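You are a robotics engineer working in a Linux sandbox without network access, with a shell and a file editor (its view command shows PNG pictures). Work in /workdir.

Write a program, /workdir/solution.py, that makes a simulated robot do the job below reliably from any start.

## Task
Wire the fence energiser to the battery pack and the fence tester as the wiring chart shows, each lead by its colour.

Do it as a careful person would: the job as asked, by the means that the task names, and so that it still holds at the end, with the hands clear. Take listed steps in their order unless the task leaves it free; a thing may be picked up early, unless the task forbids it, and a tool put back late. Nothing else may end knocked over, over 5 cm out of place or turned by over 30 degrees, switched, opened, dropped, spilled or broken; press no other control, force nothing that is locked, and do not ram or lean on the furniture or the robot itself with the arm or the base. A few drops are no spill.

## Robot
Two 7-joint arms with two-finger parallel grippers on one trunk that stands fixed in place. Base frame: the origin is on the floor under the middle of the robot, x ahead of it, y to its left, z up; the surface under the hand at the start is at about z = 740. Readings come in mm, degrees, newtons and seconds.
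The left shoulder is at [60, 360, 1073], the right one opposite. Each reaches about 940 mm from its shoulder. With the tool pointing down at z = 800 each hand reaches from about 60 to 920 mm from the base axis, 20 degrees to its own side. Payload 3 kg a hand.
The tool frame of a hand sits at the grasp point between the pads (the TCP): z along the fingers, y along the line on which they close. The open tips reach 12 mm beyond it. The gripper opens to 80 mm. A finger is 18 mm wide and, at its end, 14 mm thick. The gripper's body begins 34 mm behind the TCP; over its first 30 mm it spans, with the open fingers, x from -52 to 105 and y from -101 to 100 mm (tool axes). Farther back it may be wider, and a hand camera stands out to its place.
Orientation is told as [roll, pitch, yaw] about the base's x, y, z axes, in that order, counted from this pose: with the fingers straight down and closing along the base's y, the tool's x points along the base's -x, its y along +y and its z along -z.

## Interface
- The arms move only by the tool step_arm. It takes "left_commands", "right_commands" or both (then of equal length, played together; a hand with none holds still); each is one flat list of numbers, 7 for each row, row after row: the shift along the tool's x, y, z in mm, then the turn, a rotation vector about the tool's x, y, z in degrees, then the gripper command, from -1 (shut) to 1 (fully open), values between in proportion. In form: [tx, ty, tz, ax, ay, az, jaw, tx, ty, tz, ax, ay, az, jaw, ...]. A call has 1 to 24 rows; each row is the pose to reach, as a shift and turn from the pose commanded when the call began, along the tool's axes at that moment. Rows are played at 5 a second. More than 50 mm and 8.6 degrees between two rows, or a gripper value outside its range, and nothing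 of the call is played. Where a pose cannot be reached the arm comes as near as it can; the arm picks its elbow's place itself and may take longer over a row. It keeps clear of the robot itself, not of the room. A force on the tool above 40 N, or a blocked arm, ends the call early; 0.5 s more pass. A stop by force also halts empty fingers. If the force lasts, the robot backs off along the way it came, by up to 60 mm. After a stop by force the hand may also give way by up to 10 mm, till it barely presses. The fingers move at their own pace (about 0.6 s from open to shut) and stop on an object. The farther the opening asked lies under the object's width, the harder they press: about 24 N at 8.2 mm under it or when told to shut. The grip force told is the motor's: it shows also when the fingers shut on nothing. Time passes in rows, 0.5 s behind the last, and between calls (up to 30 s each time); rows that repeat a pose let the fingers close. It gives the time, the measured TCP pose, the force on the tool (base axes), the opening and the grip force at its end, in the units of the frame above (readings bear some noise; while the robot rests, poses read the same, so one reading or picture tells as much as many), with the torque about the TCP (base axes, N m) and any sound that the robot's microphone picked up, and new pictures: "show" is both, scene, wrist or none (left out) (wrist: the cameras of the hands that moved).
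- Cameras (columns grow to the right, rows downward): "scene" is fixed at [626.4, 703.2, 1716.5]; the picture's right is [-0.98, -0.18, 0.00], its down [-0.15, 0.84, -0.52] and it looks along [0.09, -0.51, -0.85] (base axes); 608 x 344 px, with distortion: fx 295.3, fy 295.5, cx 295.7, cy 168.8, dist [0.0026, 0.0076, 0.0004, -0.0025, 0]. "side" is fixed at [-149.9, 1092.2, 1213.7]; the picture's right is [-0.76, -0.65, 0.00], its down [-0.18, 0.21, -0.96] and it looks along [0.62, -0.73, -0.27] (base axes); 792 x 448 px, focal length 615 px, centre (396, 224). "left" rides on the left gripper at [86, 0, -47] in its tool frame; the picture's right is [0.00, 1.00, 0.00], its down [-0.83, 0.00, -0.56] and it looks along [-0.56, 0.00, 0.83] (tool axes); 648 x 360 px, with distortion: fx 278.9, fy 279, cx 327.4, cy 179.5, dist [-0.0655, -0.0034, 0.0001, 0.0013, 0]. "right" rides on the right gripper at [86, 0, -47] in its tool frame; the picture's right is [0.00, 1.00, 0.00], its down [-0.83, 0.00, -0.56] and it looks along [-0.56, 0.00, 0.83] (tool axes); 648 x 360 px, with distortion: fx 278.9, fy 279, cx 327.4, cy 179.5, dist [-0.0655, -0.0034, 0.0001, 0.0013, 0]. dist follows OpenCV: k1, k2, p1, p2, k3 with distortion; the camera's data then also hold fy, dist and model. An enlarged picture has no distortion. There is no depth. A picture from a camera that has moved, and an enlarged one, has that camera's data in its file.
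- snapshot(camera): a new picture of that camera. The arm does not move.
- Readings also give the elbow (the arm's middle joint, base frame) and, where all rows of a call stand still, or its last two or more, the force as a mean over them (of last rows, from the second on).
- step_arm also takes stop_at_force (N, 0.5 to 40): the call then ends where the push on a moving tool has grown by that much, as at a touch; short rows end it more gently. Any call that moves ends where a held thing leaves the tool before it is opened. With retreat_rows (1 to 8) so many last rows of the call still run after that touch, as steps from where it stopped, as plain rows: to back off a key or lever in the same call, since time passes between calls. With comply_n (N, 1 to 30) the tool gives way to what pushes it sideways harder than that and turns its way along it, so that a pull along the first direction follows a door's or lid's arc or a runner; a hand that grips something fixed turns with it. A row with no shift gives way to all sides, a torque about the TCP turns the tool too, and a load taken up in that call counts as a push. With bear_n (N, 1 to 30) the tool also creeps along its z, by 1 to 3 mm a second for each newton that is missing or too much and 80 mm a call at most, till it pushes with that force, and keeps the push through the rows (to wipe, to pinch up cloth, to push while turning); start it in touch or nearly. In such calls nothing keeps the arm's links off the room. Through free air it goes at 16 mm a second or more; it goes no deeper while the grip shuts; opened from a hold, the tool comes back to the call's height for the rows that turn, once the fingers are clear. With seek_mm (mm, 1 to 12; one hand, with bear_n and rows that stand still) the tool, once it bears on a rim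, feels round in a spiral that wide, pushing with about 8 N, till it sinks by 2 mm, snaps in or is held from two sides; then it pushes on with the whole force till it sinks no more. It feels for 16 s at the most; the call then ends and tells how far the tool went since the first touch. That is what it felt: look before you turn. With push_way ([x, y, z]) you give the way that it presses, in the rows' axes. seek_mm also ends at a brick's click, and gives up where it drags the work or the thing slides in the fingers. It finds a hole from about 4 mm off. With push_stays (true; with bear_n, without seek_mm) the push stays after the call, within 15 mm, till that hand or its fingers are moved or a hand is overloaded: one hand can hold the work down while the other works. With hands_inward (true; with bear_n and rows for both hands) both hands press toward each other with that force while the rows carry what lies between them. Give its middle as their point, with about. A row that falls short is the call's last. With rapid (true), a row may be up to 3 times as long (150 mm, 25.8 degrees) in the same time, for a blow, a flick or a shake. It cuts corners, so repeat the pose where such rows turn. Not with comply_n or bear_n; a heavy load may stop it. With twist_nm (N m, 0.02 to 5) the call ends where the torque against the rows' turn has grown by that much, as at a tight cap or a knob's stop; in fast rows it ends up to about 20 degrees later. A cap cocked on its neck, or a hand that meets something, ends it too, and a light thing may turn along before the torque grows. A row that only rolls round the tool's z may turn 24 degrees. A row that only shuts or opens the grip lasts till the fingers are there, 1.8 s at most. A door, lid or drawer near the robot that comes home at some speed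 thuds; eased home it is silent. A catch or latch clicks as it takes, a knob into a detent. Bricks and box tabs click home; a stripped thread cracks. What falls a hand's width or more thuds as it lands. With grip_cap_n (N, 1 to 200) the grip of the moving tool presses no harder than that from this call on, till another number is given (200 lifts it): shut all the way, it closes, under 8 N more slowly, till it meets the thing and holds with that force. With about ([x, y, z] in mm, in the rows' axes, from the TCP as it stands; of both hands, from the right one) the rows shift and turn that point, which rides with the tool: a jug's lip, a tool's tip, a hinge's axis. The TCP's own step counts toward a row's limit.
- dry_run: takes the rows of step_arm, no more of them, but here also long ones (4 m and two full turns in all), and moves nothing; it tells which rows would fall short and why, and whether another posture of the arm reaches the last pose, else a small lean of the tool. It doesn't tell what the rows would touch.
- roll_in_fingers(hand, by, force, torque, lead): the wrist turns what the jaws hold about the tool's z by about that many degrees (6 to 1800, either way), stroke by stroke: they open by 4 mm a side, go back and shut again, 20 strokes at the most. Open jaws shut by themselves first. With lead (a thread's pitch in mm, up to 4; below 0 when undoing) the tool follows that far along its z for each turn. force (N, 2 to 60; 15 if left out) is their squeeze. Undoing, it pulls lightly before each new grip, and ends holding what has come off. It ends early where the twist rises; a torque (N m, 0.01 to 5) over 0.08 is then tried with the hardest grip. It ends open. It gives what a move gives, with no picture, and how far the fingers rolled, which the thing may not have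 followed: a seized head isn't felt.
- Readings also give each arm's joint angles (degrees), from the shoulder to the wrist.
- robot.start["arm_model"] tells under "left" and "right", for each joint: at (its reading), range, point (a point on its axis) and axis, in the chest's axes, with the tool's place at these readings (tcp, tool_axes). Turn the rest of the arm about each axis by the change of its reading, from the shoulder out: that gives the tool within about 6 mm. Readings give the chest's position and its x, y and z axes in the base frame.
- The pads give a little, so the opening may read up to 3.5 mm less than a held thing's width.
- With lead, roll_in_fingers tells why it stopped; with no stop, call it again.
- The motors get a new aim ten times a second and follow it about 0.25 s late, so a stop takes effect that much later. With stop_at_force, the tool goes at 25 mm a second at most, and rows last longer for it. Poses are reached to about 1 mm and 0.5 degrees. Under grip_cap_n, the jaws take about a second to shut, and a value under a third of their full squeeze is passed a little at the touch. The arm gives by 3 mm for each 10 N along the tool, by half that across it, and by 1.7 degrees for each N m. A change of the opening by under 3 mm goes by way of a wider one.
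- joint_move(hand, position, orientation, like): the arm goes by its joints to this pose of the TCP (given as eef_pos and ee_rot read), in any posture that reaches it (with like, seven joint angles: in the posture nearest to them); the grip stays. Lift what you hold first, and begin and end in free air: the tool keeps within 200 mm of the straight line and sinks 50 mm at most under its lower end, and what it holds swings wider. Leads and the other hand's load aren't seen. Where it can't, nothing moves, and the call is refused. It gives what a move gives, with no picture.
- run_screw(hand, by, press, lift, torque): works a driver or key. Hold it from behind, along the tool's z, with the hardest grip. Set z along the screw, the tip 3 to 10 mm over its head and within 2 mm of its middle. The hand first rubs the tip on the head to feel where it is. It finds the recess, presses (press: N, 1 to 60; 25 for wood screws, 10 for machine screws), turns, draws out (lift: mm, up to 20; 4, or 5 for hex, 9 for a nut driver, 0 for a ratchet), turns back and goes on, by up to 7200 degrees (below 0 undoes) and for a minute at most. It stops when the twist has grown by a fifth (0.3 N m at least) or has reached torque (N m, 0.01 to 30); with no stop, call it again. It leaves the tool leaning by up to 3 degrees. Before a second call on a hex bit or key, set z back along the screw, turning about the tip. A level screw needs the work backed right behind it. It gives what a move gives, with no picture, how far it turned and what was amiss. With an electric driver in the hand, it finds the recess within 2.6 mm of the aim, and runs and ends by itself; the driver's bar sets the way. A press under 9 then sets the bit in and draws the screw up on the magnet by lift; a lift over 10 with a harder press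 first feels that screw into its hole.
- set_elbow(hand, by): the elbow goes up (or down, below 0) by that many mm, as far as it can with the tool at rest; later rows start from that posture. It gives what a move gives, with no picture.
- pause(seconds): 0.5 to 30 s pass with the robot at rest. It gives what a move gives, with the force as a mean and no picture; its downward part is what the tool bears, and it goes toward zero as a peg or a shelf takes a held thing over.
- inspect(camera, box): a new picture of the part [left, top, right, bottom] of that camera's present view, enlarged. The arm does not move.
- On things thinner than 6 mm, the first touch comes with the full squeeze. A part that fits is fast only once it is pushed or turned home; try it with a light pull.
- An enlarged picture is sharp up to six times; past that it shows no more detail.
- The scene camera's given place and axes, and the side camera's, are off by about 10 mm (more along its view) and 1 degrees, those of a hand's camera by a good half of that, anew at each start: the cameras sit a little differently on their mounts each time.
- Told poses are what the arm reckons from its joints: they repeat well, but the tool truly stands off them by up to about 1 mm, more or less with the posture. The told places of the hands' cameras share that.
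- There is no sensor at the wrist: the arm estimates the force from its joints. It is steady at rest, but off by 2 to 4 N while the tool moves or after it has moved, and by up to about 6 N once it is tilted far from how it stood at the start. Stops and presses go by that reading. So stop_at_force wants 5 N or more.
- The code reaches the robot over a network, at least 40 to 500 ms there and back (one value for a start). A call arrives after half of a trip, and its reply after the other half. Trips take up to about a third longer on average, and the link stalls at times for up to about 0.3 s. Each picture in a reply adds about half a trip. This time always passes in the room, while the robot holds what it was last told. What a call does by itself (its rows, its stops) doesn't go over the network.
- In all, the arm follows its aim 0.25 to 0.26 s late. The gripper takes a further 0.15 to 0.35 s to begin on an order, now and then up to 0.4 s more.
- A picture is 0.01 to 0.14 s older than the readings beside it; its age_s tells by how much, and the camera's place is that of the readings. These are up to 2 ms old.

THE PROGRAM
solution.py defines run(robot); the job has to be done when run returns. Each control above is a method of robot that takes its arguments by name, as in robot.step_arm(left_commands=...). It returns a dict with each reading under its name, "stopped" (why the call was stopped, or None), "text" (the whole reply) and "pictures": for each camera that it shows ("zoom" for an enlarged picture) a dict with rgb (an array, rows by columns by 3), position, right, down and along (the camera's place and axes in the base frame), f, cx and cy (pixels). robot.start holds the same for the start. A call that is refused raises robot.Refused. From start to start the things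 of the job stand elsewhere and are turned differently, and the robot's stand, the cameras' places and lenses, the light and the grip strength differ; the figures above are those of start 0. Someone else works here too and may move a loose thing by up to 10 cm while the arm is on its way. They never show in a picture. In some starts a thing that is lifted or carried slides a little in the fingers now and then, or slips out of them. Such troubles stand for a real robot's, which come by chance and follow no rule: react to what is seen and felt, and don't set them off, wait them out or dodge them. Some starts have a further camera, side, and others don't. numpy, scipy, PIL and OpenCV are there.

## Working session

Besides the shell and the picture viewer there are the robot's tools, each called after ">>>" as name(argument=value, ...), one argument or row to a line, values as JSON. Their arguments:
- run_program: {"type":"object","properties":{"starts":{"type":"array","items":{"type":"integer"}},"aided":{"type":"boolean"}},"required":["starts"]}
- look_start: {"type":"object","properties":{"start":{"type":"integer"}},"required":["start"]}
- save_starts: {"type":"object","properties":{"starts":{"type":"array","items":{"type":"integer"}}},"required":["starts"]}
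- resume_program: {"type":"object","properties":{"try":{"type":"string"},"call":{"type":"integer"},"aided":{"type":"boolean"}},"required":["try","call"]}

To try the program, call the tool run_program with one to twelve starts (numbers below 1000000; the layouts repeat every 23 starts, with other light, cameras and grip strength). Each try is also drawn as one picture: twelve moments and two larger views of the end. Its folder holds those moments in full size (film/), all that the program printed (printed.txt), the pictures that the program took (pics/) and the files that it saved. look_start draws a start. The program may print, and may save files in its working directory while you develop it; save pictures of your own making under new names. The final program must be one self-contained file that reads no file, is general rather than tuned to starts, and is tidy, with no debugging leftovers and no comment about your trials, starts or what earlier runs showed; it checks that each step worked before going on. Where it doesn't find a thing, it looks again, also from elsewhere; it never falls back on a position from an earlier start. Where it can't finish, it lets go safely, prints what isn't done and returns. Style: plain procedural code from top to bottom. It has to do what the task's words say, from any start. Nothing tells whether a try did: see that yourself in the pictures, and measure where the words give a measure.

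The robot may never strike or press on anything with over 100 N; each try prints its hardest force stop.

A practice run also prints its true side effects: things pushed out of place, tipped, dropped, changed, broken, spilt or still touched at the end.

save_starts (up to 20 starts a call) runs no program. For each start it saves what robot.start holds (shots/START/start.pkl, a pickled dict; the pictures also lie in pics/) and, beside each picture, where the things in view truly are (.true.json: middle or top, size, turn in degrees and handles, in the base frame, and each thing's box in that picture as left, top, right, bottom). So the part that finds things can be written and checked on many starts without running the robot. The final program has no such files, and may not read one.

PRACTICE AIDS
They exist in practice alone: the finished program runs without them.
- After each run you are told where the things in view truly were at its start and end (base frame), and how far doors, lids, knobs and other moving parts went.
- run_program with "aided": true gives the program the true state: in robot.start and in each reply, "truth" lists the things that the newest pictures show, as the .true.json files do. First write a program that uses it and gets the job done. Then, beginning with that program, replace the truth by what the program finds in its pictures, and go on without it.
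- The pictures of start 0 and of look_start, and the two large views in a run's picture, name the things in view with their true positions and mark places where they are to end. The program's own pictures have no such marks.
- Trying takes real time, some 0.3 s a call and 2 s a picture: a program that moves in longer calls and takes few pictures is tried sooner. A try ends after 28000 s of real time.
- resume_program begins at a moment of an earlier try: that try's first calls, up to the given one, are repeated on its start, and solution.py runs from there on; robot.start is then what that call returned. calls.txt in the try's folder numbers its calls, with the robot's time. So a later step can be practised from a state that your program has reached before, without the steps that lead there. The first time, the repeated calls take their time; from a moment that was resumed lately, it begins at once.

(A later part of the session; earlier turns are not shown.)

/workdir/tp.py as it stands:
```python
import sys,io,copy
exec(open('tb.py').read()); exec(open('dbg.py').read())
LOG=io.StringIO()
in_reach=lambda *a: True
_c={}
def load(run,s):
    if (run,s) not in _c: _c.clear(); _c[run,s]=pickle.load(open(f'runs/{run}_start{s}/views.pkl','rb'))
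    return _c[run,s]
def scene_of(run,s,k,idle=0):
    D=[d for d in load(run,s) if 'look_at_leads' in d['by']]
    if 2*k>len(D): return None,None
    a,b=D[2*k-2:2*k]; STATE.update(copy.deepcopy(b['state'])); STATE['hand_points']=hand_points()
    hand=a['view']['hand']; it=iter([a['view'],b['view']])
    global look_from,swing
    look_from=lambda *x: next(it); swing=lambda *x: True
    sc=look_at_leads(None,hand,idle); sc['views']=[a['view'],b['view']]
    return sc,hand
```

```bash
cd /workdir && ls && cat src/60_plan.py && grep -n "side_edge" -A32 src/20_units.py src/30_leads.py src/50_look.py | head -120
```

```text
build.py
cal.pkl
dbg.py
dbg_run.py
dev
drop.py
e1.py
e10.py
e11.py
e12.py
e2.py
e3.py
e4.py
e5.py
e6.py
e7.py
e8.py
e9.py
ed.py
holes.py
lint.py
maps.py
mkres.py
mont.py
odd.sh
pics
pinch.py
res.py
runs
second.py
shots
solution.py
src
start0
summ.py
t1.py
t10.py
t11.py
t12.py
t13.py
t14.py
t15.py
t16.py
t17.py
t18.py
t19.py
t2.py
t20.py
t21.py
t22.py
t3.py
t4.py
t5.py
t6.py
t7.py
t8.py
t9.py
t_cal.py
tb.py
tp.py
v
vw.py
# ---------------------------------------------------------------- choosing the next step

def wrapped(angle):
    return (angle + 180) % 360 - 180


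def heading_of(vector):
    return math.degrees(math.atan2(vector[1], vector[0]))


def other_lead(hand, colour):
    return next(name for name in HANDS[hand]["leads"] if name != colour)


def empty_sockets(colour):
    return [socket for socket in WIRING[colour] if socket not in STATE["plugged"]]


def filled_mouths(colour):
    return [socket_pose(socket)[0] for socket in WIRING[colour] if socket in STATE["plugged"]]


def fingers_fit(scene, hand, colour, point, yaw, half_width, thickness=1):
    """Whether nothing of this thickness, other than the piece to be gripped, lies where the fingers come down."""
    own, other = (strip(scene, scene["leads"][name], point, yaw, (-10, 11), (-28, 28))
                  for name in (colour, other_lead(hand, colour)))
    own[:, 28 - half_width:29 + half_width] = 0
    return cv2.morphologyEx(np.uint8(np.maximum(own, other) > 0.6), cv2.MORPH_OPEN, disc(thickness)).sum() < 20


def misses_at(grip):
    return sum(np.linalg.norm(grip[:2] - missed[:2]) < 12 for missed in STATE["missed"])


def grip_pose(plug, skew, tilt):
    position = plug["middle"] * [1, 1, 0] - GRIP_BACK * ahead(plug["yaw"]) + (PLUG_Z + GRIP_RISE) * UP
    return pose_at(position, plug["yaw"] + skew, tilt)


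def way_to_lane(grip):
    """The poses that take a gripped plug up, back to where the hand has room to turn, and round to face the units."""
    lifted = at_height(grip, CARRY_Z)
    room = LANE_GAP + min(0.7 * abs(grip[3]), 50)
    drawn = shifted(lifted, [min(front_line() - room - grip[0], 0), 0, 0])
    return [lifted, drawn, pose_at(drawn[:3], 0, LANE_TILT)]


def plug_grips(scene, hand, plug):
    """The poses in which the hand fits round a plug and can carry it off; skewed fingers turn the plug as they shut."""
    out = HANDS[hand]["out"]
    for skew, tilt in itertools.product(GRIP_SKEWS, GRIP_TILTS):
        grip = grip_pose(plug, out * skew, tilt)
        if -30 < out * grip[3] < 115 and grip[0] > STATE["edge"] - 5 and hand_clear(scene, [grip, *way_to_lane(grip)]):
            yield grip


def would_wedge(hand, colour, plug):
    """Whether carrying this plug from beside the units would trail its lead's other end against a plug already in."""
    outer, inner = HANDS[hand]["leads"]
    beside = plug["middle"][0] > STATE["units"][HANDS[hand]["unit"]]["middle"][0] + 30
    return beside and colour == inner and not filled_mouths(inner) and not empty_sockets(outer)


def plan_pick(robot, scene, hand, colour, plug):
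    """A pose in which to take a plug as it lies, or None. An awkward one is taken only when little else is left."""
    free = fingers_fit(scene, hand, colour, grip_pose(plug, 0, 0)[:3], plug["yaw"], 10)
    if scene["idle"] > 1 or (free and not would_wedge(hand, colour, plug)):
        for grip in plug_grips(scene, hand, plug):
            if misses_at(grip) < 2 and in_reach(robot, hand, route(hand, grip) + way_to_lane(grip)):
                return grip
    return None


def pinch_poses(scene, hand, point, tangent, lift, skews):
    """The poses in which the hand fits round a lead at a point, its fingertips this far above the table."""
    out = HANDS[hand]["out"]
    yaw = out * ((out * tangent + 35) % 180 - 35)
    for skew, tilt in itertools.product(skews, PINCH_TILTS):
        height = TABLE_Z + lift + 12 * math.cos(math.radians(tilt)) + 9 * abs(math.sin(math.radians(tilt)))
        grip = pose_at(point * [1, 1, 0] + height * UP, yaw + skew, tilt)
        if hand_clear(scene, [grip, at_height(grip, CARRY_Z)]):
            yield grip


def drags(pinched, points, axle):
    """Paths along which to move a pinched piece of lead, each with where its points then lie and how far it has turned.

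    The piece is stiff, so it follows the hand as a trailer does, with its axle at the given point.
    """
    first_bar = (axle - pinched) * [1, 1, 0]
    for x, left in itertools.product(STATE["edge"] + np.arange(-70, 200, 18), range(-180, 181, 20)):
        back = min(max(x, front_line() - 115) - pinched[0], 0)
        path = np.array([[0, 0, 0], [back, 0, 0], [x - pinched[0], left, 0]])
        rear, pushed = first_bar, 0
        for place in way_points(path[0], path[1:], 20):
            bar = rear - place
            slack = np.linalg.norm(first_bar) - np.linalg.norm(bar)
            rear, pushed = rear + bar * slack / np.linalg.norm(bar), pushed + max(slack, 0)
        turn = wrapped(heading_of(bar) - heading_of(first_bar))
        if pushed < 50:
            yield path, pinched + path[-1] + (points - pinched) @ [ahead(turn), ahead(turn + 90), UP], turn


def cable_allows(colour, start, end, spare):
    """Whether the hand can go from one place to another with this much cable between it and a plugged-in end."""
    for mouth in filled_mouths(colour):
        reach = max(0.85 * spare, np.linalg.norm(start - mouth))
        if end[0] < STATE["edge"] - 10 or np.linalg.norm(end - mouth) > reach:
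            return False
    return True


def stays_on_table(colour, plug, moved, shift):
    """Whether a plug stays well on the table; on a wholly loose lead, even if it does not swing round as reckoned."""
    unswung = plug["middle"][0] + shift[0]
    return moved["middle"][0] > STATE["edge"] + 70 and (bool(filled_mouths(colour)) or unswung > STATE["edge"] + 60)


def crosses_wiring(pinched, path):
    """Whether fingers that follow this path just above the table would sweep a cable that hangs from a socket."""
    places = pinched + np.array(way_points(path[0], path[1:], 15))
    for mouth, yaw in map(socket_pose, STATE["plugged"]):
        if np.any(((mouth - places) @ ahead(yaw) < 160) & (np.abs((mouth - places) @ ahead(yaw + 90)) < 25)):
            return True
    return False


def place_cost(scene, hand, staying, plug):
    """How poor a place this is to pick a plug up from."""
    out, unit = HANDS[hand]["out"], STATE["units"][HANDS[hand]["unit"]]
    around = strip(scene, staying, plug["middle"], plug["yaw"], (-50, 40), (-45, 45)) > 0.6
    clutter = min(40, around.sum()) + min(80, around[25:-25, 13:-13].sum())
    off_lane = abs(plug["middle"][0] - (unit["middle"][0] - 55))
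    before_sockets = max(0, 75 - out * (plug["middle"] - unit["middle"])[1])
    return clutter + off_lane + 0.3 * before_sockets + max(-out * plug["yaw"], 0.4 * out * plug["yaw"])


def pinches(scene, hand, colour, plug, cable):
    """The places to pinch a plug or its cable, as (cm from the plug, point, grips, whether the fingers fit)."""
    for step in [0, *range(1, min(len(cable) - 1, 26), 2)]:
        if step == 0:
            point, tangent, lift, skews = plug["middle"], plug["yaw"], 4.0, PINCH_SKEWS + (45, -45)
            fits = fingers_fit(scene, hand, colour, point, tangent, 9, 9)
        else:
            point, tangent, lift, skews = cable[step], heading_of(cable[step + 1] - cable[step - 1]), 0.3, PINCH_SKEWS
            fits = fingers_fit(scene, hand, colour, point, tangent, 7)
        if point[0] > STATE["edge"] + 5 and not misses_at(point):
            yield step, point, list(pinch_poses(scene, hand, point, tangent, lift, skews)), fits


def shifts(scene, hand, colour, plug):
    """The ways to move a plug by pinching its lead, as (cost, grips, path, the plug as it would lie)."""
    cable = trace_cable(scene, colour, plug)
    line = np.vstack([plug["middle"] + np.outer([25, 12, 0, -13], ahead(plug["yaw"])), cable])
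    other = scene["leads"][other_lead(hand, colour)]
    near_other = cv2.dilate(other, disc(25)) > 0.6
    best_step = 8 if filled_mouths(colour) else CABLE_LENGTH // 20
    for step, pinched, grips, fits in pinches(scene, hand, colour, plug, cable):
        moving = line if step > 12 and not filled_mouths(colour) else line[:max(step + 8, 18)]
        own = cv2.polylines(scene["leads"][colour].copy(), [cells_of(scene, moving)], False, 0, 20)
        near_own, staying = cv2.dilate(own, disc(25)) > 0.6, np.maximum(own, other)
        awkward = (40 + 3 * step if step <= 3 else 5 * abs(step - best_step)) + (0 if fits else 300)
        for path, points, turn in drags(pinched, moving, moving[-1] if step <= 3 else plug["middle"]):
            moved = {"middle": points[2], "yaw": wrapped(plug["yaw"] + turn)}
            distance = np.linalg.norm(moved["middle"] - plug["middle"])
            slack = cable_allows(colour, pinched, pinched + path[-1], CABLE_LENGTH - 10 * step)
            if grips and slack and distance > 20 and stays_on_table(colour, plug, moved, path[-1]):
                looped, crossing = look_up(scene, near_own, points[:13]).any(), crosses_wiring(pinched, path)
                tangle = 150 * looped + 50 * crossing + 3 * look_up(scene, near_other, points).sum()
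                cost = place_cost(scene, hand, staying, moved) + 0.2 * distance + awkward + tangle
                yield cost, grips, path + (HIGH_LIFT if crossing else LOW_LIFT) * UP, moved


def plan_shift(robot, scene, hand, colour, plug):
    """The poses that pinch a lead and move it, so that its plug comes to lie where it can be picked up; or None."""
    refused = set()
    for cost, grips, path, moved in sorted(shifts(scene, hand, colour, plug), key=lambda shift: shift[0]):
        if cost > SHIFT_COSTS[scene["idle"]] or len(refused) > 40:
            break
        if not any(hand_clear(scene, [grip_pose(moved, np.clip(-moved["yaw"], -12, 12), tilt)]) for tilt in GRIP_TILTS):
            continue
        for grip in grips:
            poses = [grip] + [shifted(grip, place) for place in path]
            if tuple(grip) not in refused and hand_clear(scene, poses[::-1]):
                if in_reach(robot, hand, route(hand, grip) + poses[1:]):
                    print('predicted', round(cost), moved, file=LOG); STATE['predicted'] = moved  # DEBUG
                    return poses
                refused.add(tuple(grip))
    return None


def buried_length(scene, hand, colour, plugs):
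    """How many mm of a lead's cable the other lead hides, that is, lies on."""
    own, other = scene["leads"][colour], scene["leads"][other_lead(hand, colour)]
    hidden = (cv2.dilate(other, disc(9)) > 0.6) & (cv2.dilate(own, disc(3)) < 0.3)
    lengths = [0.0]
    for plug in plugs:
        cable = np.vstack([plug["middle"] + 15 * ahead(plug["yaw"]), trace_cable(scene, colour, plug)])
        points = np.linspace(cable[:-1], cable[1:], 10, endpoint=False)
        lengths.append((look_up(scene, hidden, points) * look_up(scene, scene["on_table"], points)).sum())
    return max(lengths)


def outwardness(scene, hand, colour, plug):
    """Low for a lead's inner plug: the one next to the units, or the one that would be but for a loop in the cable."""
    headings = [heading_of(link) for link in np.diff(trace_cable(scene, colour, plug)[:26], axis=0)]
    return HANDS[hand]["out"] * (plug["middle"][1] + 0.5 * wrapped(np.diff(headings)).sum())


def loose_plugs(scene, hand, least_score):
    """The loose plugs as (colour, plug) in the order to take them.

    A lead that is half done comes first, then the one last handled, then one that lies on top, then the nearer one.
    """
    leads = []
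    for colour in HANDS[hand]["leads"]:
        mouths = filled_mouths(colour)
        plugs = [plug for plug in find_plugs(scene, colour, least_score)
                 if all(np.linalg.norm(plug["middle"] - mouth) > 75 for mouth in mouths)]
        plugs = sorted(plugs[:len(empty_sockets(colour))], key=lambda plug: outwardness(scene, hand, colour, plug))
        if plugs:
            middle = np.vstack([trace_cable(scene, colour, plug) for plug in plugs]).mean(0)
            buried = buried_length(scene, hand, colour, plugs) // 4
            rank = (not mouths, colour != STATE["last_lead"], buried, middle @ [0.5, HANDS[hand]["out"], 0])
            leads.append((rank, colour, plugs))
    return [(colour, plug) for _, colour, plugs in sorted(leads, key=lambda lead: lead[0]) for plug in plugs]


src/30_leads.py:117:def side_edge(scene, out):
src/30_leads.py-118-    """How far out to the side the table top ends: at the dark gap to the next one, or else beyond the map."""
src/30_leads.py-119-    rows = np.arange(10, 350) + int(STATE["edge"] - scene["corner"][0])
src/30_leads.py-120-    dark = cv2.dilate(np.uint8(scene["dark"]), disc(5)).take(rows, 0, mode="clip").mean(0)
src/30_leads.py-121-    return out * (scene["corner"][1] + dark.argmax()) if dark.max() > 0.85 else math.inf
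src/30_leads.py-122-
src/30_leads.py-123-
src/30_leads.py-124-def cells_of(scene, points):
src/30_leads.py-125-    """A map's (column, row) pairs under base-frame points, to draw with."""
src/30_leads.py-126-    return np.int32(points[:, 1::-1] - scene["corner"][::-1])
src/30_leads.py-127-
src/30_leads.py-128-
src/30_leads.py-129-def mark_obstacles(scene, margin):
src/30_leads.py-130-    """Adds to a map the heights to keep above and the places where a loose plug can lie.
src/30_leads.py-131-
src/30_leads.py-132-    The obstacles are the units, the plugs in them, and whatever is neither table nor lead.
src/30_leads.py-133-    """
src/30_leads.py-134-    edge = int(STATE["edge"] - scene["corner"][0])
src/30_leads.py-135-    strange = cv2.morphologyEx(np.uint8(scene["seen"] & ~scene["bare"]), cv2.MORPH_OPEN, disc(35))
src/30_leads.py-136-    strange[:edge + 10] = 0
src/30_leads.py-137-    solids, plugs = 90 * cv2.dilate(strange, disc(21)), np.zeros_like(strange)
src/30_leads.py-138-    for name in STATE["units"]:
src/30_leads.py-139-        cv2.fillConvexPoly(solids, cells_of(scene, unit_corners(name, BATTEN_DEPTHS)), BATTEN_HEIGHT)
src/30_leads.py-140-        cv2.fillConvexPoly(solids, cells_of(scene, unit_corners(name)), UNITS[name]["height"])
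src/30_leads.py-141-    cv2.fillConvexPoly(solids, cells_of(scene, unit_corners("battery", HANDLE_DEPTHS)), HANDLE_HEIGHT)
src/30_leads.py-142-    for mouth, yaw in map(socket_pose, STATE["plugged"]):
src/30_leads.py-143-        outline = mouth + np.array([(0, -10), (0, 10), (-43, 10), (-43, -10)]) @ [ahead(yaw), ahead(yaw + 90)]
src/30_leads.py-144-        cv2.fillConvexPoly(plugs, cells_of(scene, outline), SOCKET_Z + 7.5 - TABLE_Z)
src/30_leads.py-145-    scene["on_table"] = cv2.erode(cv2.dilate(solids, disc(41)), disc(55)) == 0
src/30_leads.py-146-    scene["on_table"][:max(edge - 10, 0)] = False
src/30_leads.py-147-    solids = cv2.dilate(solids, disc(2 * margin + 1))
src/30_leads.py-148-    scene["heights"] = TABLE_Z + np.maximum(plugs, (solids + margin) * (solids > 0)) - 1
src/30_leads.py-149-
--
src/50_look.py:75:    scene.update(idle=idle, side=side_edge(scene, HANDS[hand]["out"]))
src/50_look.py-76-    mark_obstacles(scene, MARGINS[idle])
src/50_look.py-77-    return scene
src/50_look.py-78-
src/50_look.py-79-
src/50_look.py-80-def get_bearings(robot):
src/50_look.py-81-    """Finds the row of units and the table's edge, and calibrates both cameras; tells whether all that worked."""
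src/50_look.py-82-    views = [make_view(robot.start["pictures"][hand], hand, robot.start) for hand in HANDS]
src/50_look.py-83-    for shift in ([80, 0, 60], [-160, 0, 0]):
src/50_look.py-84-        if find_bench(views) is None:
src/50_look.py-85-            for hand in HANDS:
src/50_look.py-86-                move(robot, hand, [shifted(STATE["aim"][hand], shift)])
src/50_look.py-87-            views = [picture(robot, hand) for hand in HANDS]
src/50_look.py-88-    STATE["bench"] = find_bench(views)
src/50_look.py-89-    if STATE["bench"] is None:
src/50_look.py-90-        return False
src/50_look.py-91-    for name, left in (("battery", 180), ("energiser", 0), ("tester", -180)):
src/50_look.py-92-        STATE["units"][name] = {"middle": STATE["bench"] + [0, left, 0], "yaw": 0.0}
src/50_look.py-93-    for hand in HANDS:
src/50_look.py-94-        swing(robot, hand, look_pose(hand, "turned"))
src/50_look.py-95-        views = [look_from(robot, hand, "turned")]
src/50_look.py-96-        for shift in LOOK_SHIFTS:
src/50_look.py-97-            views += [look_from(robot, hand, kind, shift) for kind in ("far", "sockets", "near")]
src/50_look.py-98-            if calibrate(hand, views, map_corner(hand)):
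src/50_look.py-99-                break
src/50_look.py-100-        else:
src/50_look.py-101-            return False
src/50_look.py-102-        for name in ("energiser", HANDS[hand]["unit"]):
src/50_look.py-103-            refind_unit(views[-2], name)
src/50_look.py-104-        STATE["edge"] = table_edge(views[-1], map_corner(hand))
src/50_look.py-105-    middles = np.array([unit["middle"] for unit in STATE["units"].values()])
src/50_look.py-106-    STATE["bench"] = np.array([middles[:, 0].max(), middles[:, 1].mean(), TABLE_Z])
src/50_look.py-107-    return True
```

```bash
cd /workdir && cat src/00_head.py src/70_act.py; cat t9.py; cat build.py; cat ed.py
```

```text
"""Wires the fence energiser to the battery pack and the fence tester.

Each hand works on the two leads of its own side, guided by its own camera. All
lengths are in mm, all angles in degrees, all places in the robot's base frame.
"""
import itertools
import math

import cv2
import numpy as np
from scipy.optimize import least_squares
from scipy.spatial.transform import Rotation

# The wiring chart: for each lead, its socket on the energiser and its socket on the other unit.
WIRING = {
    "red": (("energiser", "PLUS"), ("battery", "PLUS")),
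    "black": (("energiser", "MINUS"), ("battery", "MINUS")),
    "orange": (("energiser", "FENCE"), ("tester", "FENCE")),
    "green": (("energiser", "EARTH"), ("tester", "EARTH")),
}
# Tints are (log red/green, log green/blue, log green), each against the bare table.
UNITS = {
    "battery": {"width": 120, "panel": 110, "height": 110, "tint": (-0.16, -0.33, -0.55),
                "sockets": {"PLUS": 26, "MINUS": -26}},
    "energiser": {"width": 210, "panel": 196, "height": 120, "tint": (-0.7, 0.14, -0.5),
                  "sockets": {"PLUS": 75, "MINUS": 26, "EARTH": -26, "FENCE": -75}},
    "tester": {"width": 120, "panel": 110, "height": 110, "tint": (0.1, 1.3, -0.2),
               "sockets": {"FENCE": 26, "EARTH": -26}},
}
BATTEN_DEPTHS, BATTEN_HEIGHT = (100, 165), 45  # depths are counted back from a unit's face
HANDLE_DEPTHS, HANDLE_HEIGHT = (35, 65), 145
LEAD_TINTS = {"red": (0.8, -0.22, -0.6), "black": (-0.13, -0.29, -0.6),
              "orange": (0.44, 0.4, -0.13), "green": (-0.85, 0.24, 0.0)}
PANEL_TINT = (-0.07, -0.16, -1.2)
LETTERING_TINT = (-0.1, -0.2, -0.65)
RING_TINT = (-0.15, -0.25, 0.15)
WOOD_TINT = (0.18, 0.4, 4.7)
TINT_WEIGHTS = np.float32([1, 1, 0.5])

# Of each hand's two leads, the one with the inner socket on the energiser is named last.
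HANDS = {
    "left": {"out": 1, "unit": "battery", "leads": ("red", "black")},
    "right": {"out": -1, "unit": "tester", "leads": ("orange", "green")},
}
TABLE_Z = 740.0
SOCKET_Z = TABLE_Z + 40
PLUG_Z = TABLE_Z + 6.5
CARRY_Z = TABLE_Z + 76
TRAVEL_Z = TABLE_Z + 180
LANE_GAP = 65  # plugs are carried this far in front of the units
LANE_TILT = 30
CABLE_LENGTH = 380
# After each look that leads to nothing the hand looks from elsewhere, goes nearer to obstacles and takes poorer moves.
LOOK_SHIFTS = [(0, 0), (-20, -90), (-40, 70), (0, -180)]
MARGINS = [8, 5, 3, 3]
SHIFT_COSTS = [220, 260, 320, 600]
MOST_LOOKS = 22
MAP_SHAPE = (600, 800)
PLUG_SCORE = 0.6
UNIT_SCORE = 0.55
PIN_SCORE = 0.55
RING_MARGIN = 4.3  # so much of a socket's ring shows round a plug that is home
SEATED_GAP = 2.1

GRIP_BACK = 7  # from the barrel's middle back to the TCP
GRIP_RISE = 9.4  # from the plug's axis up to the TCP
HOME_GAP = 15 + GRIP_BACK  # from the TCP to the face when the plug is home
PIN_IN = 10.5  # a plug less short of home than this has its pin in the hole
JAW_WIDE, JAW_AJAR, JAW_PINCH = 80, 24, 1
BARREL_WIDTHS, LEAD_WIDTHS = (9.5, 14), (JAW_PINCH + 0.6, 36)
PINCH_SKEWS, PINCH_TILTS = (0, 15, -15, 30, -30), (0, -15, 15, 30, 43)
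LOW_LIFT, HIGH_LIFT = 16, 58  # a pinched lead is raised so far, to pass over what lies or over what hangs
GRIP_SKEWS, GRIP_TILTS = (0, -12, 12, -24, 24, -34), (35, 43)
PROBE_PITCH, PROBE_COUNT = 1.8, 23
FAST, STEADY, SLOW = 45, 22, 12  # mm a row
ELBOW_OUT = [-50, 30, 50, 120, -70, 45, -100]
# The hand as blocks in the tool's axes: the body, its rear block, the camera and the wrist.
HAND_BLOCKS = [((-22, 22), (-101, 101), (-100, -34)), ((-52, -22), (-16, 16), (-81, -45)),
               ((75, 108), (-13, 13), (-85, -50)), ((-45, 45), (-93, 93), (-130, -100)),
               ((-50, 50), (-50, 50), (-220, -130))]

UP = np.array([0.0, 0.0, 1.0])
FLIP = np.diag([1.0, -1.0, -1.0])
TOOL_DOWN = np.diag([-1.0, 1.0, -1.0])
STATE = {"mount": {"left": np.zeros(6), "right": np.zeros(6)}, "units": {}}


def ahead(yaw):
    """The level unit vector of a heading."""
    return np.array([math.cos(math.radians(yaw)), math.sin(math.radians(yaw)), 0.0])


def told_pose(reading, hand):
    turn = Rotation.from_euler("xyz", reading[hand + "_ee_rot"], degrees=True).as_matrix()
    return np.array(reading[hand + "_eef_pos"], float), turn @ TOOL_DOWN

# ---------------------------------------------------------------- handling the leads

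def let_go(robot, hand):
    """Opens the fingers a little and lifts them off whatever they held."""
    set_jaw(robot, hand, np.clip(STATE["reading"][hand + "_width"] + 6, JAW_AJAR, JAW_WIDE))
    pose = STATE["aim"][hand]
    move(robot, hand, [shifted(pose, 45 * UP - 0.3 * max(pose[4], 0) * ahead(pose[3]))], STEADY)
    STATE["aim"][hand] = measured_pose(hand)


def hover_over(robot, hand, grip):
    """Brings the open fingers just above a grip and maps what lies below; None if something was in the way."""
    above = travel(robot, hand, at_height(grip, TABLE_Z + 150), JAW_AJAR + 12)
    if not (above and move(robot, hand, [shifted(grip, 45 * UP)], stop_at_force=12)):
        return None
    return level_map([picture(robot, hand)], grip[:2] - 100, (200, 200), PLUG_Z)


def holds(hand, widths):
    return widths[0] < STATE["reading"][hand + "_width"] < widths[1]


def close_on(robot, hand, grip, opening, widths, shut=0):
    """Lowers the fingers to a grip and shuts them; tells whether they hold something of the expected width."""
    descent = [shifted(grip, height * UP) for height in (25, 3, 2, 1.4, 0.9, 0.4, 0)]
    move(robot, hand, descent, jaw=opening, stop_at_force=8)
    if STATE["aim"][hand][2] > grip[2] + 2:
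        return False
    set_jaw(robot, hand, shut)
    return holds(hand, widths)


def shift_lead(robot, hand, colour, poses):
    """Pinches a lead at the first pose, moves it through the others and lets go; tells whether that worked."""
    grip = poses[0]
    scene = hover_over(robot, hand, grip)
    if scene is None:
        return False
    section = strip(scene, scene["leads"][colour], grip[:3], grip[3], (-3, 3), (-11, 11)).mean(0)
    if section.sum() < 2:
        return False
    grip = shifted(grip, np.average(np.arange(-11, 12), weights=section) * ahead(grip[3] + 90))
    breadth = strip(scene, scene["leads"][colour], grip[:3], grip[3], (-9, 9), (-15, 15)).max(0).sum()
    held = close_on(robot, hand, grip, max(breadth + 13, JAW_AJAR), LEAD_WIDTHS, JAW_PINCH)
    moved = held and move(robot, hand, poses[1:], SLOW, stop_at_force=7)
    if held:
        move(robot, hand, [at_height(STATE["aim"][hand], grip[2] + 5)], stop_at_force=8)
    let_go(robot, hand)
    return moved


def pick(robot, hand, colour, plug, grip):
    """Takes a plug by its barrel, after a close look at it; gives the pose of the grip, or None."""
    scene = hover_over(robot, hand, grip)
    if scene is None:
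        return None
    skew = grip[3] - plug["yaw"]
    for seen in find_plugs(scene, colour, PLUG_SCORE - 0.1):
        better = grip_pose(seen, skew, grip[4])
        if np.abs(better - grip).max() < 10:
            if close_on(robot, hand, better, JAW_AJAR + 0.4 * abs(skew), BARREL_WIDTHS):
                return better
            let_go(robot, hand)
            break
    return None


def lay_down(robot, hand, grip):
    """Takes the held plug back the way it came and lowers it to the table."""
    way = way_to_lane(grip)[::-1]
    free = shifted(STATE["aim"][hand], [-10, 0, 0])
    in_lane = shifted(way[0], [0, free[1] - way[0][1], 0])
    move(robot, hand, [free, at_height(free, CARRY_Z), in_lane, *way], STEADY)
    move(robot, hand, [at_height(STATE["aim"][hand], grip[2] + 2)], stop_at_force=8)


def plug_in_fingers(view, hand):
    """How far ahead of the TCP the held plug's bright pin begins, and how far to the left; None if it is not seen."""
    pose = measured_pose(hand)
    offsets = np.moveaxis(np.mgrid[10:56:0.5, -12:12.1:0.5], 0, -1)
    image, _ = sample(view, pose[:3] - 2 * UP + offsets @ [ahead(pose[3]), ahead(pose[3] + 90)])
    along, across = np.mgrid[-4:20:0.5, -5:5.1:0.5]
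    pin = cv2.GaussianBlur(np.float32((along >= 0) & (along < 15) & (np.abs(across) < 1.8)), (0, 0), 1.0)
    score = cv2.matchTemplate(np.log(image.min(2) + 8), pin, cv2.TM_CCOEFF_NORMED)
    if score.max() < PIN_SCORE:
        return None
    return offsets[np.unravel_index(score.argmax(), score.shape)] - [along.min(), across.min()]


def before_socket(socket, gap, tilt):
    """The pose that holds a plug in line with a socket, this far short of home."""
    mouth, yaw = socket_pose(socket)
    return pose_at(mouth - (HOME_GAP + gap) * ahead(yaw) + GRIP_RISE * UP, yaw, tilt)


def short_of(hand, home):
    return (home - STATE["aim"][hand])[:3] @ ahead(home[3])


def find_hole(robot, hand, home):
    """Feels gently for a socket's hole with the pin, at the aim and then round it; tells whether the pin went in."""
    way = ahead(home[3])
    if not move(robot, hand, [shifted(home, 12 * UP - 29 * way), shifted(home, -20 * way)], STEADY, stop_at_force=10):
        return False
    probes = sorted(itertools.product(range(-3, 4), repeat=2), key=lambda probe: math.hypot(1.1 * probe[0], probe[1]))
    for left, up in PROBE_PITCH * np.array(probes[:PROBE_COUNT]):
        aim = shifted(home, left * ahead(home[3] + 90) + up * UP)
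        move(robot, hand, [shifted(aim, -gap * way) for gap in np.linspace(18, 8, 12)], stop_at_force=6)
        if not holds(hand, BARREL_WIDTHS):
            break
        if short_of(hand, home) < PIN_IN:
            return True
        move(robot, hand, [shifted(aim, -20 * way)])
    return False


def press(robot, hand, yaw, force, rows):
    """Bears along a heading, giving way sideways; tells whether a plug was heard to snap in."""
    pose = STATE["aim"][hand]
    way = (tool_axes(pose).T @ ahead(yaw)).tolist()
    STATE["reading"] = robot.step_arm(**rows_for(hand, [pose] * rows), push_way=way, bear_n=force, comply_n=5)
    STATE["aim"][hand] = measured_pose(hand)
    return "snap" in str(STATE["reading"].get("heard"))


def push_home(robot, hand, home):
    """Presses a plug in, harder each time that it stalls, and seats it once it snaps; tells whether it did snap."""
    force = 15
    for _ in range(8):
        before = short_of(hand, home)
        if press(robot, hand, home[3], force, 8):
            press(robot, hand, home[3], 15, 4)
            return True
        if before - short_of(hand, home) < 3:
            force += 5
        if force > 25 or STATE["reading"]["stopped"]:
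            break
    return False


def plug_in(robot, hand, socket, grip):
    """Carries the held plug to a socket, looks at both, and pushes it in; tells whether it went in."""
    lookout = at_height(before_socket(socket, LANE_GAP - HOME_GAP, LANE_TILT), CARRY_Z)
    lookout[0] = min(lookout[0], front_line() - LANE_GAP)
    if not move(robot, hand, [*way_to_lane(grip), lookout], STEADY):
        return False
    move(robot, hand, [pose_at(lookout[:3], lookout[3], LANE_TILT + 21)], STEADY)
    view = picture(robot, hand)
    held = plug_in_fingers(view, hand)
    if held is None or not refind_unit(view, socket[0]):
        return False
    reach, left = held
    home = before_socket(socket, reach - HOME_GAP, grip[4])
    home = shifted(home, -left * ahead(home[3] + 90))
    if not find_hole(robot, hand, home):
        return False
    if not push_home(robot, hand, home):
        STATE["silent"].add(socket)
    return True


def connect(robot, hand, colour, plug, grip):
    """Takes a plug to its lead's next empty socket, or lays it down again if it will not go in; tells which."""
    grip = pick(robot, hand, colour, plug, grip)
    if grip is None:
        return False
    socket = empty_sockets(colour)[0]
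    if plug_in(robot, hand, socket, grip):
        STATE["plugged"].add(socket)
    elif holds(hand, LEAD_WIDTHS):
        lay_down(robot, hand, grip)
    let_go(robot, hand)
    return socket in STATE["plugged"]


def cable_leaves(view, colour, socket):
    """Whether a lead's cable comes straight out of a socket."""
    mouth, yaw = socket_pose(socket)
    scene = level_map([view], mouth[:2] - [130, 60], (130, 120), SOCKET_Z)
    return strip(scene, scene["leads"][colour], mouth, yaw, (-66, -46), (-8, 8)).max(1).mean() > 0.5


def proud_plugs(view, hand):
    """Notes which plugs are home and strikes off those that are gone; gives grips on those that need another push.

    A plug needs one if it stands out, or if it went in without a snap.
    """
    grips = []
    for colour in HANDS[hand]["leads"]:
        for socket in STATE["plugged"].intersection(WIRING[colour]):
            gap = seating_gap(view, socket)
            STATE["seated"].discard(socket)
            if gap < SEATED_GAP and socket not in STATE["silent"]:
                STATE["seated"].add(socket)
            elif gap < SEATED_GAP or cable_leaves(view, colour, socket):
                grips.append(before_socket(socket, min(gap, 9) + 1, 38))
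            else:
                STATE["plugged"].remove(socket)
            STATE["silent"].discard(socket)
    return grips


def check_sockets(robot, hand):
    """Looks at this hand's sockets and pushes home each plug that needs it; tells whether they could be seen."""
    for pushes_left in (2, 1, 0):
        view = look_at_sockets(robot, hand)
        grips = proud_plugs(view, hand) if view else []
        if not (grips and pushes_left):
            break
        for grip in grips:
            above = move(robot, hand, [shifted(grip, 60 * UP)], STEADY, JAW_AJAR + 4)
            if above and close_on(robot, hand, grip, JAW_AJAR + 4, BARREL_WIDTHS):
                push_home(robot, hand, grip)
            let_go(robot, hand)
    return view is not None


def take_step(robot, scene, hand):
    """Connects one plug, or moves one to where it can be picked up; tells whether there was anything to try.

    After looks that led to nothing, it accepts poorer matches of a plug and no longer keeps to a half-done lead.
    """
    half_done = [colour for colour in HANDS[hand]["leads"] if len(empty_sockets(colour)) == 1]
    for colour, plug in loose_plugs(scene, hand, PLUG_SCORE - 0.035 * scene["idle"]):
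        if half_done and colour not in half_done and scene["idle"] < 2:
            break
        grip = plan_pick(robot, scene, hand, colour, plug)
        poses = plan_shift(robot, scene, hand, colour, plug) if grip is None else [grip]
        if poses is None:
            continue
        STATE["last_lead"] = colour
        if grip is None:
            shift_lead(robot, hand, colour, poses)
        if grip is None or not connect(robot, hand, colour, plug, grip):
            STATE["missed"].append(poses[0])
        return True
    return False


def wire_side(robot, hand):
    """Works step by step, with a new look before each, until this hand's leads are in or nothing more can be done."""
    idle, looks, STATE["missed"] = 0, 0, []
    while check_sockets(robot, hand) and any(map(empty_sockets, HANDS[hand]["leads"])):
        if idle == len(LOOK_SHIFTS) or looks == MOST_LOOKS:
            break
        scene = look_at_leads(robot, hand, idle)
        idle = 0 if take_step(robot, scene, hand) else idle + 1
        looks += 1
    travel(robot, hand, look_pose(hand, "rest"))


def run(robot):
    STATE.update(reading=robot.start, units={}, hand_points=hand_points())
    STATE.update(plugged=set(), seated=set(), silent=set(), last_lead=None)
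    STATE.update(mount={hand: np.zeros(6) for hand in HANDS}, jaw={hand: JAW_WIDE for hand in HANDS})
    STATE.update(aim={hand: measured_pose(hand) for hand in HANDS})
    try:
        if get_bearings(robot):
            for hand in [*HANDS] * 2:
                wire_side(robot, hand)
        else:
            print("The units could not be located.")
    except robot.Refused as refusal:
        print(f"The robot refused a move: {refusal}")
        for hand in HANDS:
            let_go(robot, hand)
    for colour, sockets in WIRING.items():
        for name, label in sorted(set(sockets) - STATE["seated"]):
            print(f"Not done: the {colour} lead is not home in the {name}'s {label} socket.")
exec(open('tp.py').read())
ims=[];L=[]
for a in sys.argv[1:]:
    run,s,ks=a.split(':')
    for k in ks.split(','):
        sc,hand=scene_of(run,int(s),int(k.split('/')[0]),int((k+'/0').split('/')[1])); STATE.setdefault('last_lead',None); STATE['missed']=[]
        t=time.time(); P=loose_plugs(sc,hand,0.6); marks=[]; extra=[]; msg='none'
        for c,p in P:
            g=plan_pick(None,sc,hand,c,p)
            if g is not None: marks=[(g[:3]-100*ahead(g[3]+90),g[:3]+100*ahead(g[3]+90))]; msg=f'pick {c} {g[3]-p["yaw"]:.0f} {g[4]}'; break
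            ps=plan_shift(None,sc,hand,c,p)
            if ps is not None: marks=list(zip(ps[1:],ps[2:])); extra=[STATE['predicted']]; msg=f'tug {c} '+LOG.getvalue().split('predicted')[-1][:4]+' %.0f %.0f'%tuple(ps[0][3:5]); break
        print(a,k,msg,round(time.time()-t,1))
        ims.append(draw_scene(sc,sc['views'],[p for c,p in P]+extra,[],sc['heights'],marks)[60:,100:700]); L.append(f'{s}:{k} {msg}')
mont(ims,5,'v/a.png',0.55,L)
import glob,sys,re
s='\n\n\n'.join(open(f).read().strip('\n') for f in sorted(glob.glob('src/*.py')))+'\n'
if 'final' in sys.argv: s=''.join(l for l in s.splitlines(True) if '# DEBUG' not in l)
if 'final' not in sys.argv: s+='\n\n'+open('dbg.py').read()+open('dbg_run.py').read()
for f in sys.argv[1:]:
    if f.endswith('.py'): s+='\n'+open(f).read()
open('solution.py','w').write(s); compile(s,'solution.py','exec')
import re
def sub(f,a,b):
    s=open(f).read(); assert a in s,(f,a); open(f,'w').write(s.replace(a,b))
def func(f,name,new):
    s=open(f).read(); m=re.search(r'^def %s\(.*?(?=^def |\Z)'%name,s,re.S|re.M); assert m,name
    open(f,'w').write(s[:m.start()]+(new.strip('\n')+'\n\n\n' if new else '')+s[m.end():])
H,C,U,L,M,K,P,A=['src/'+n+'.py' for n in '00_head 10_camera 20_units 30_leads 40_motion 50_look 60_plan 70_act'.split()]
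```

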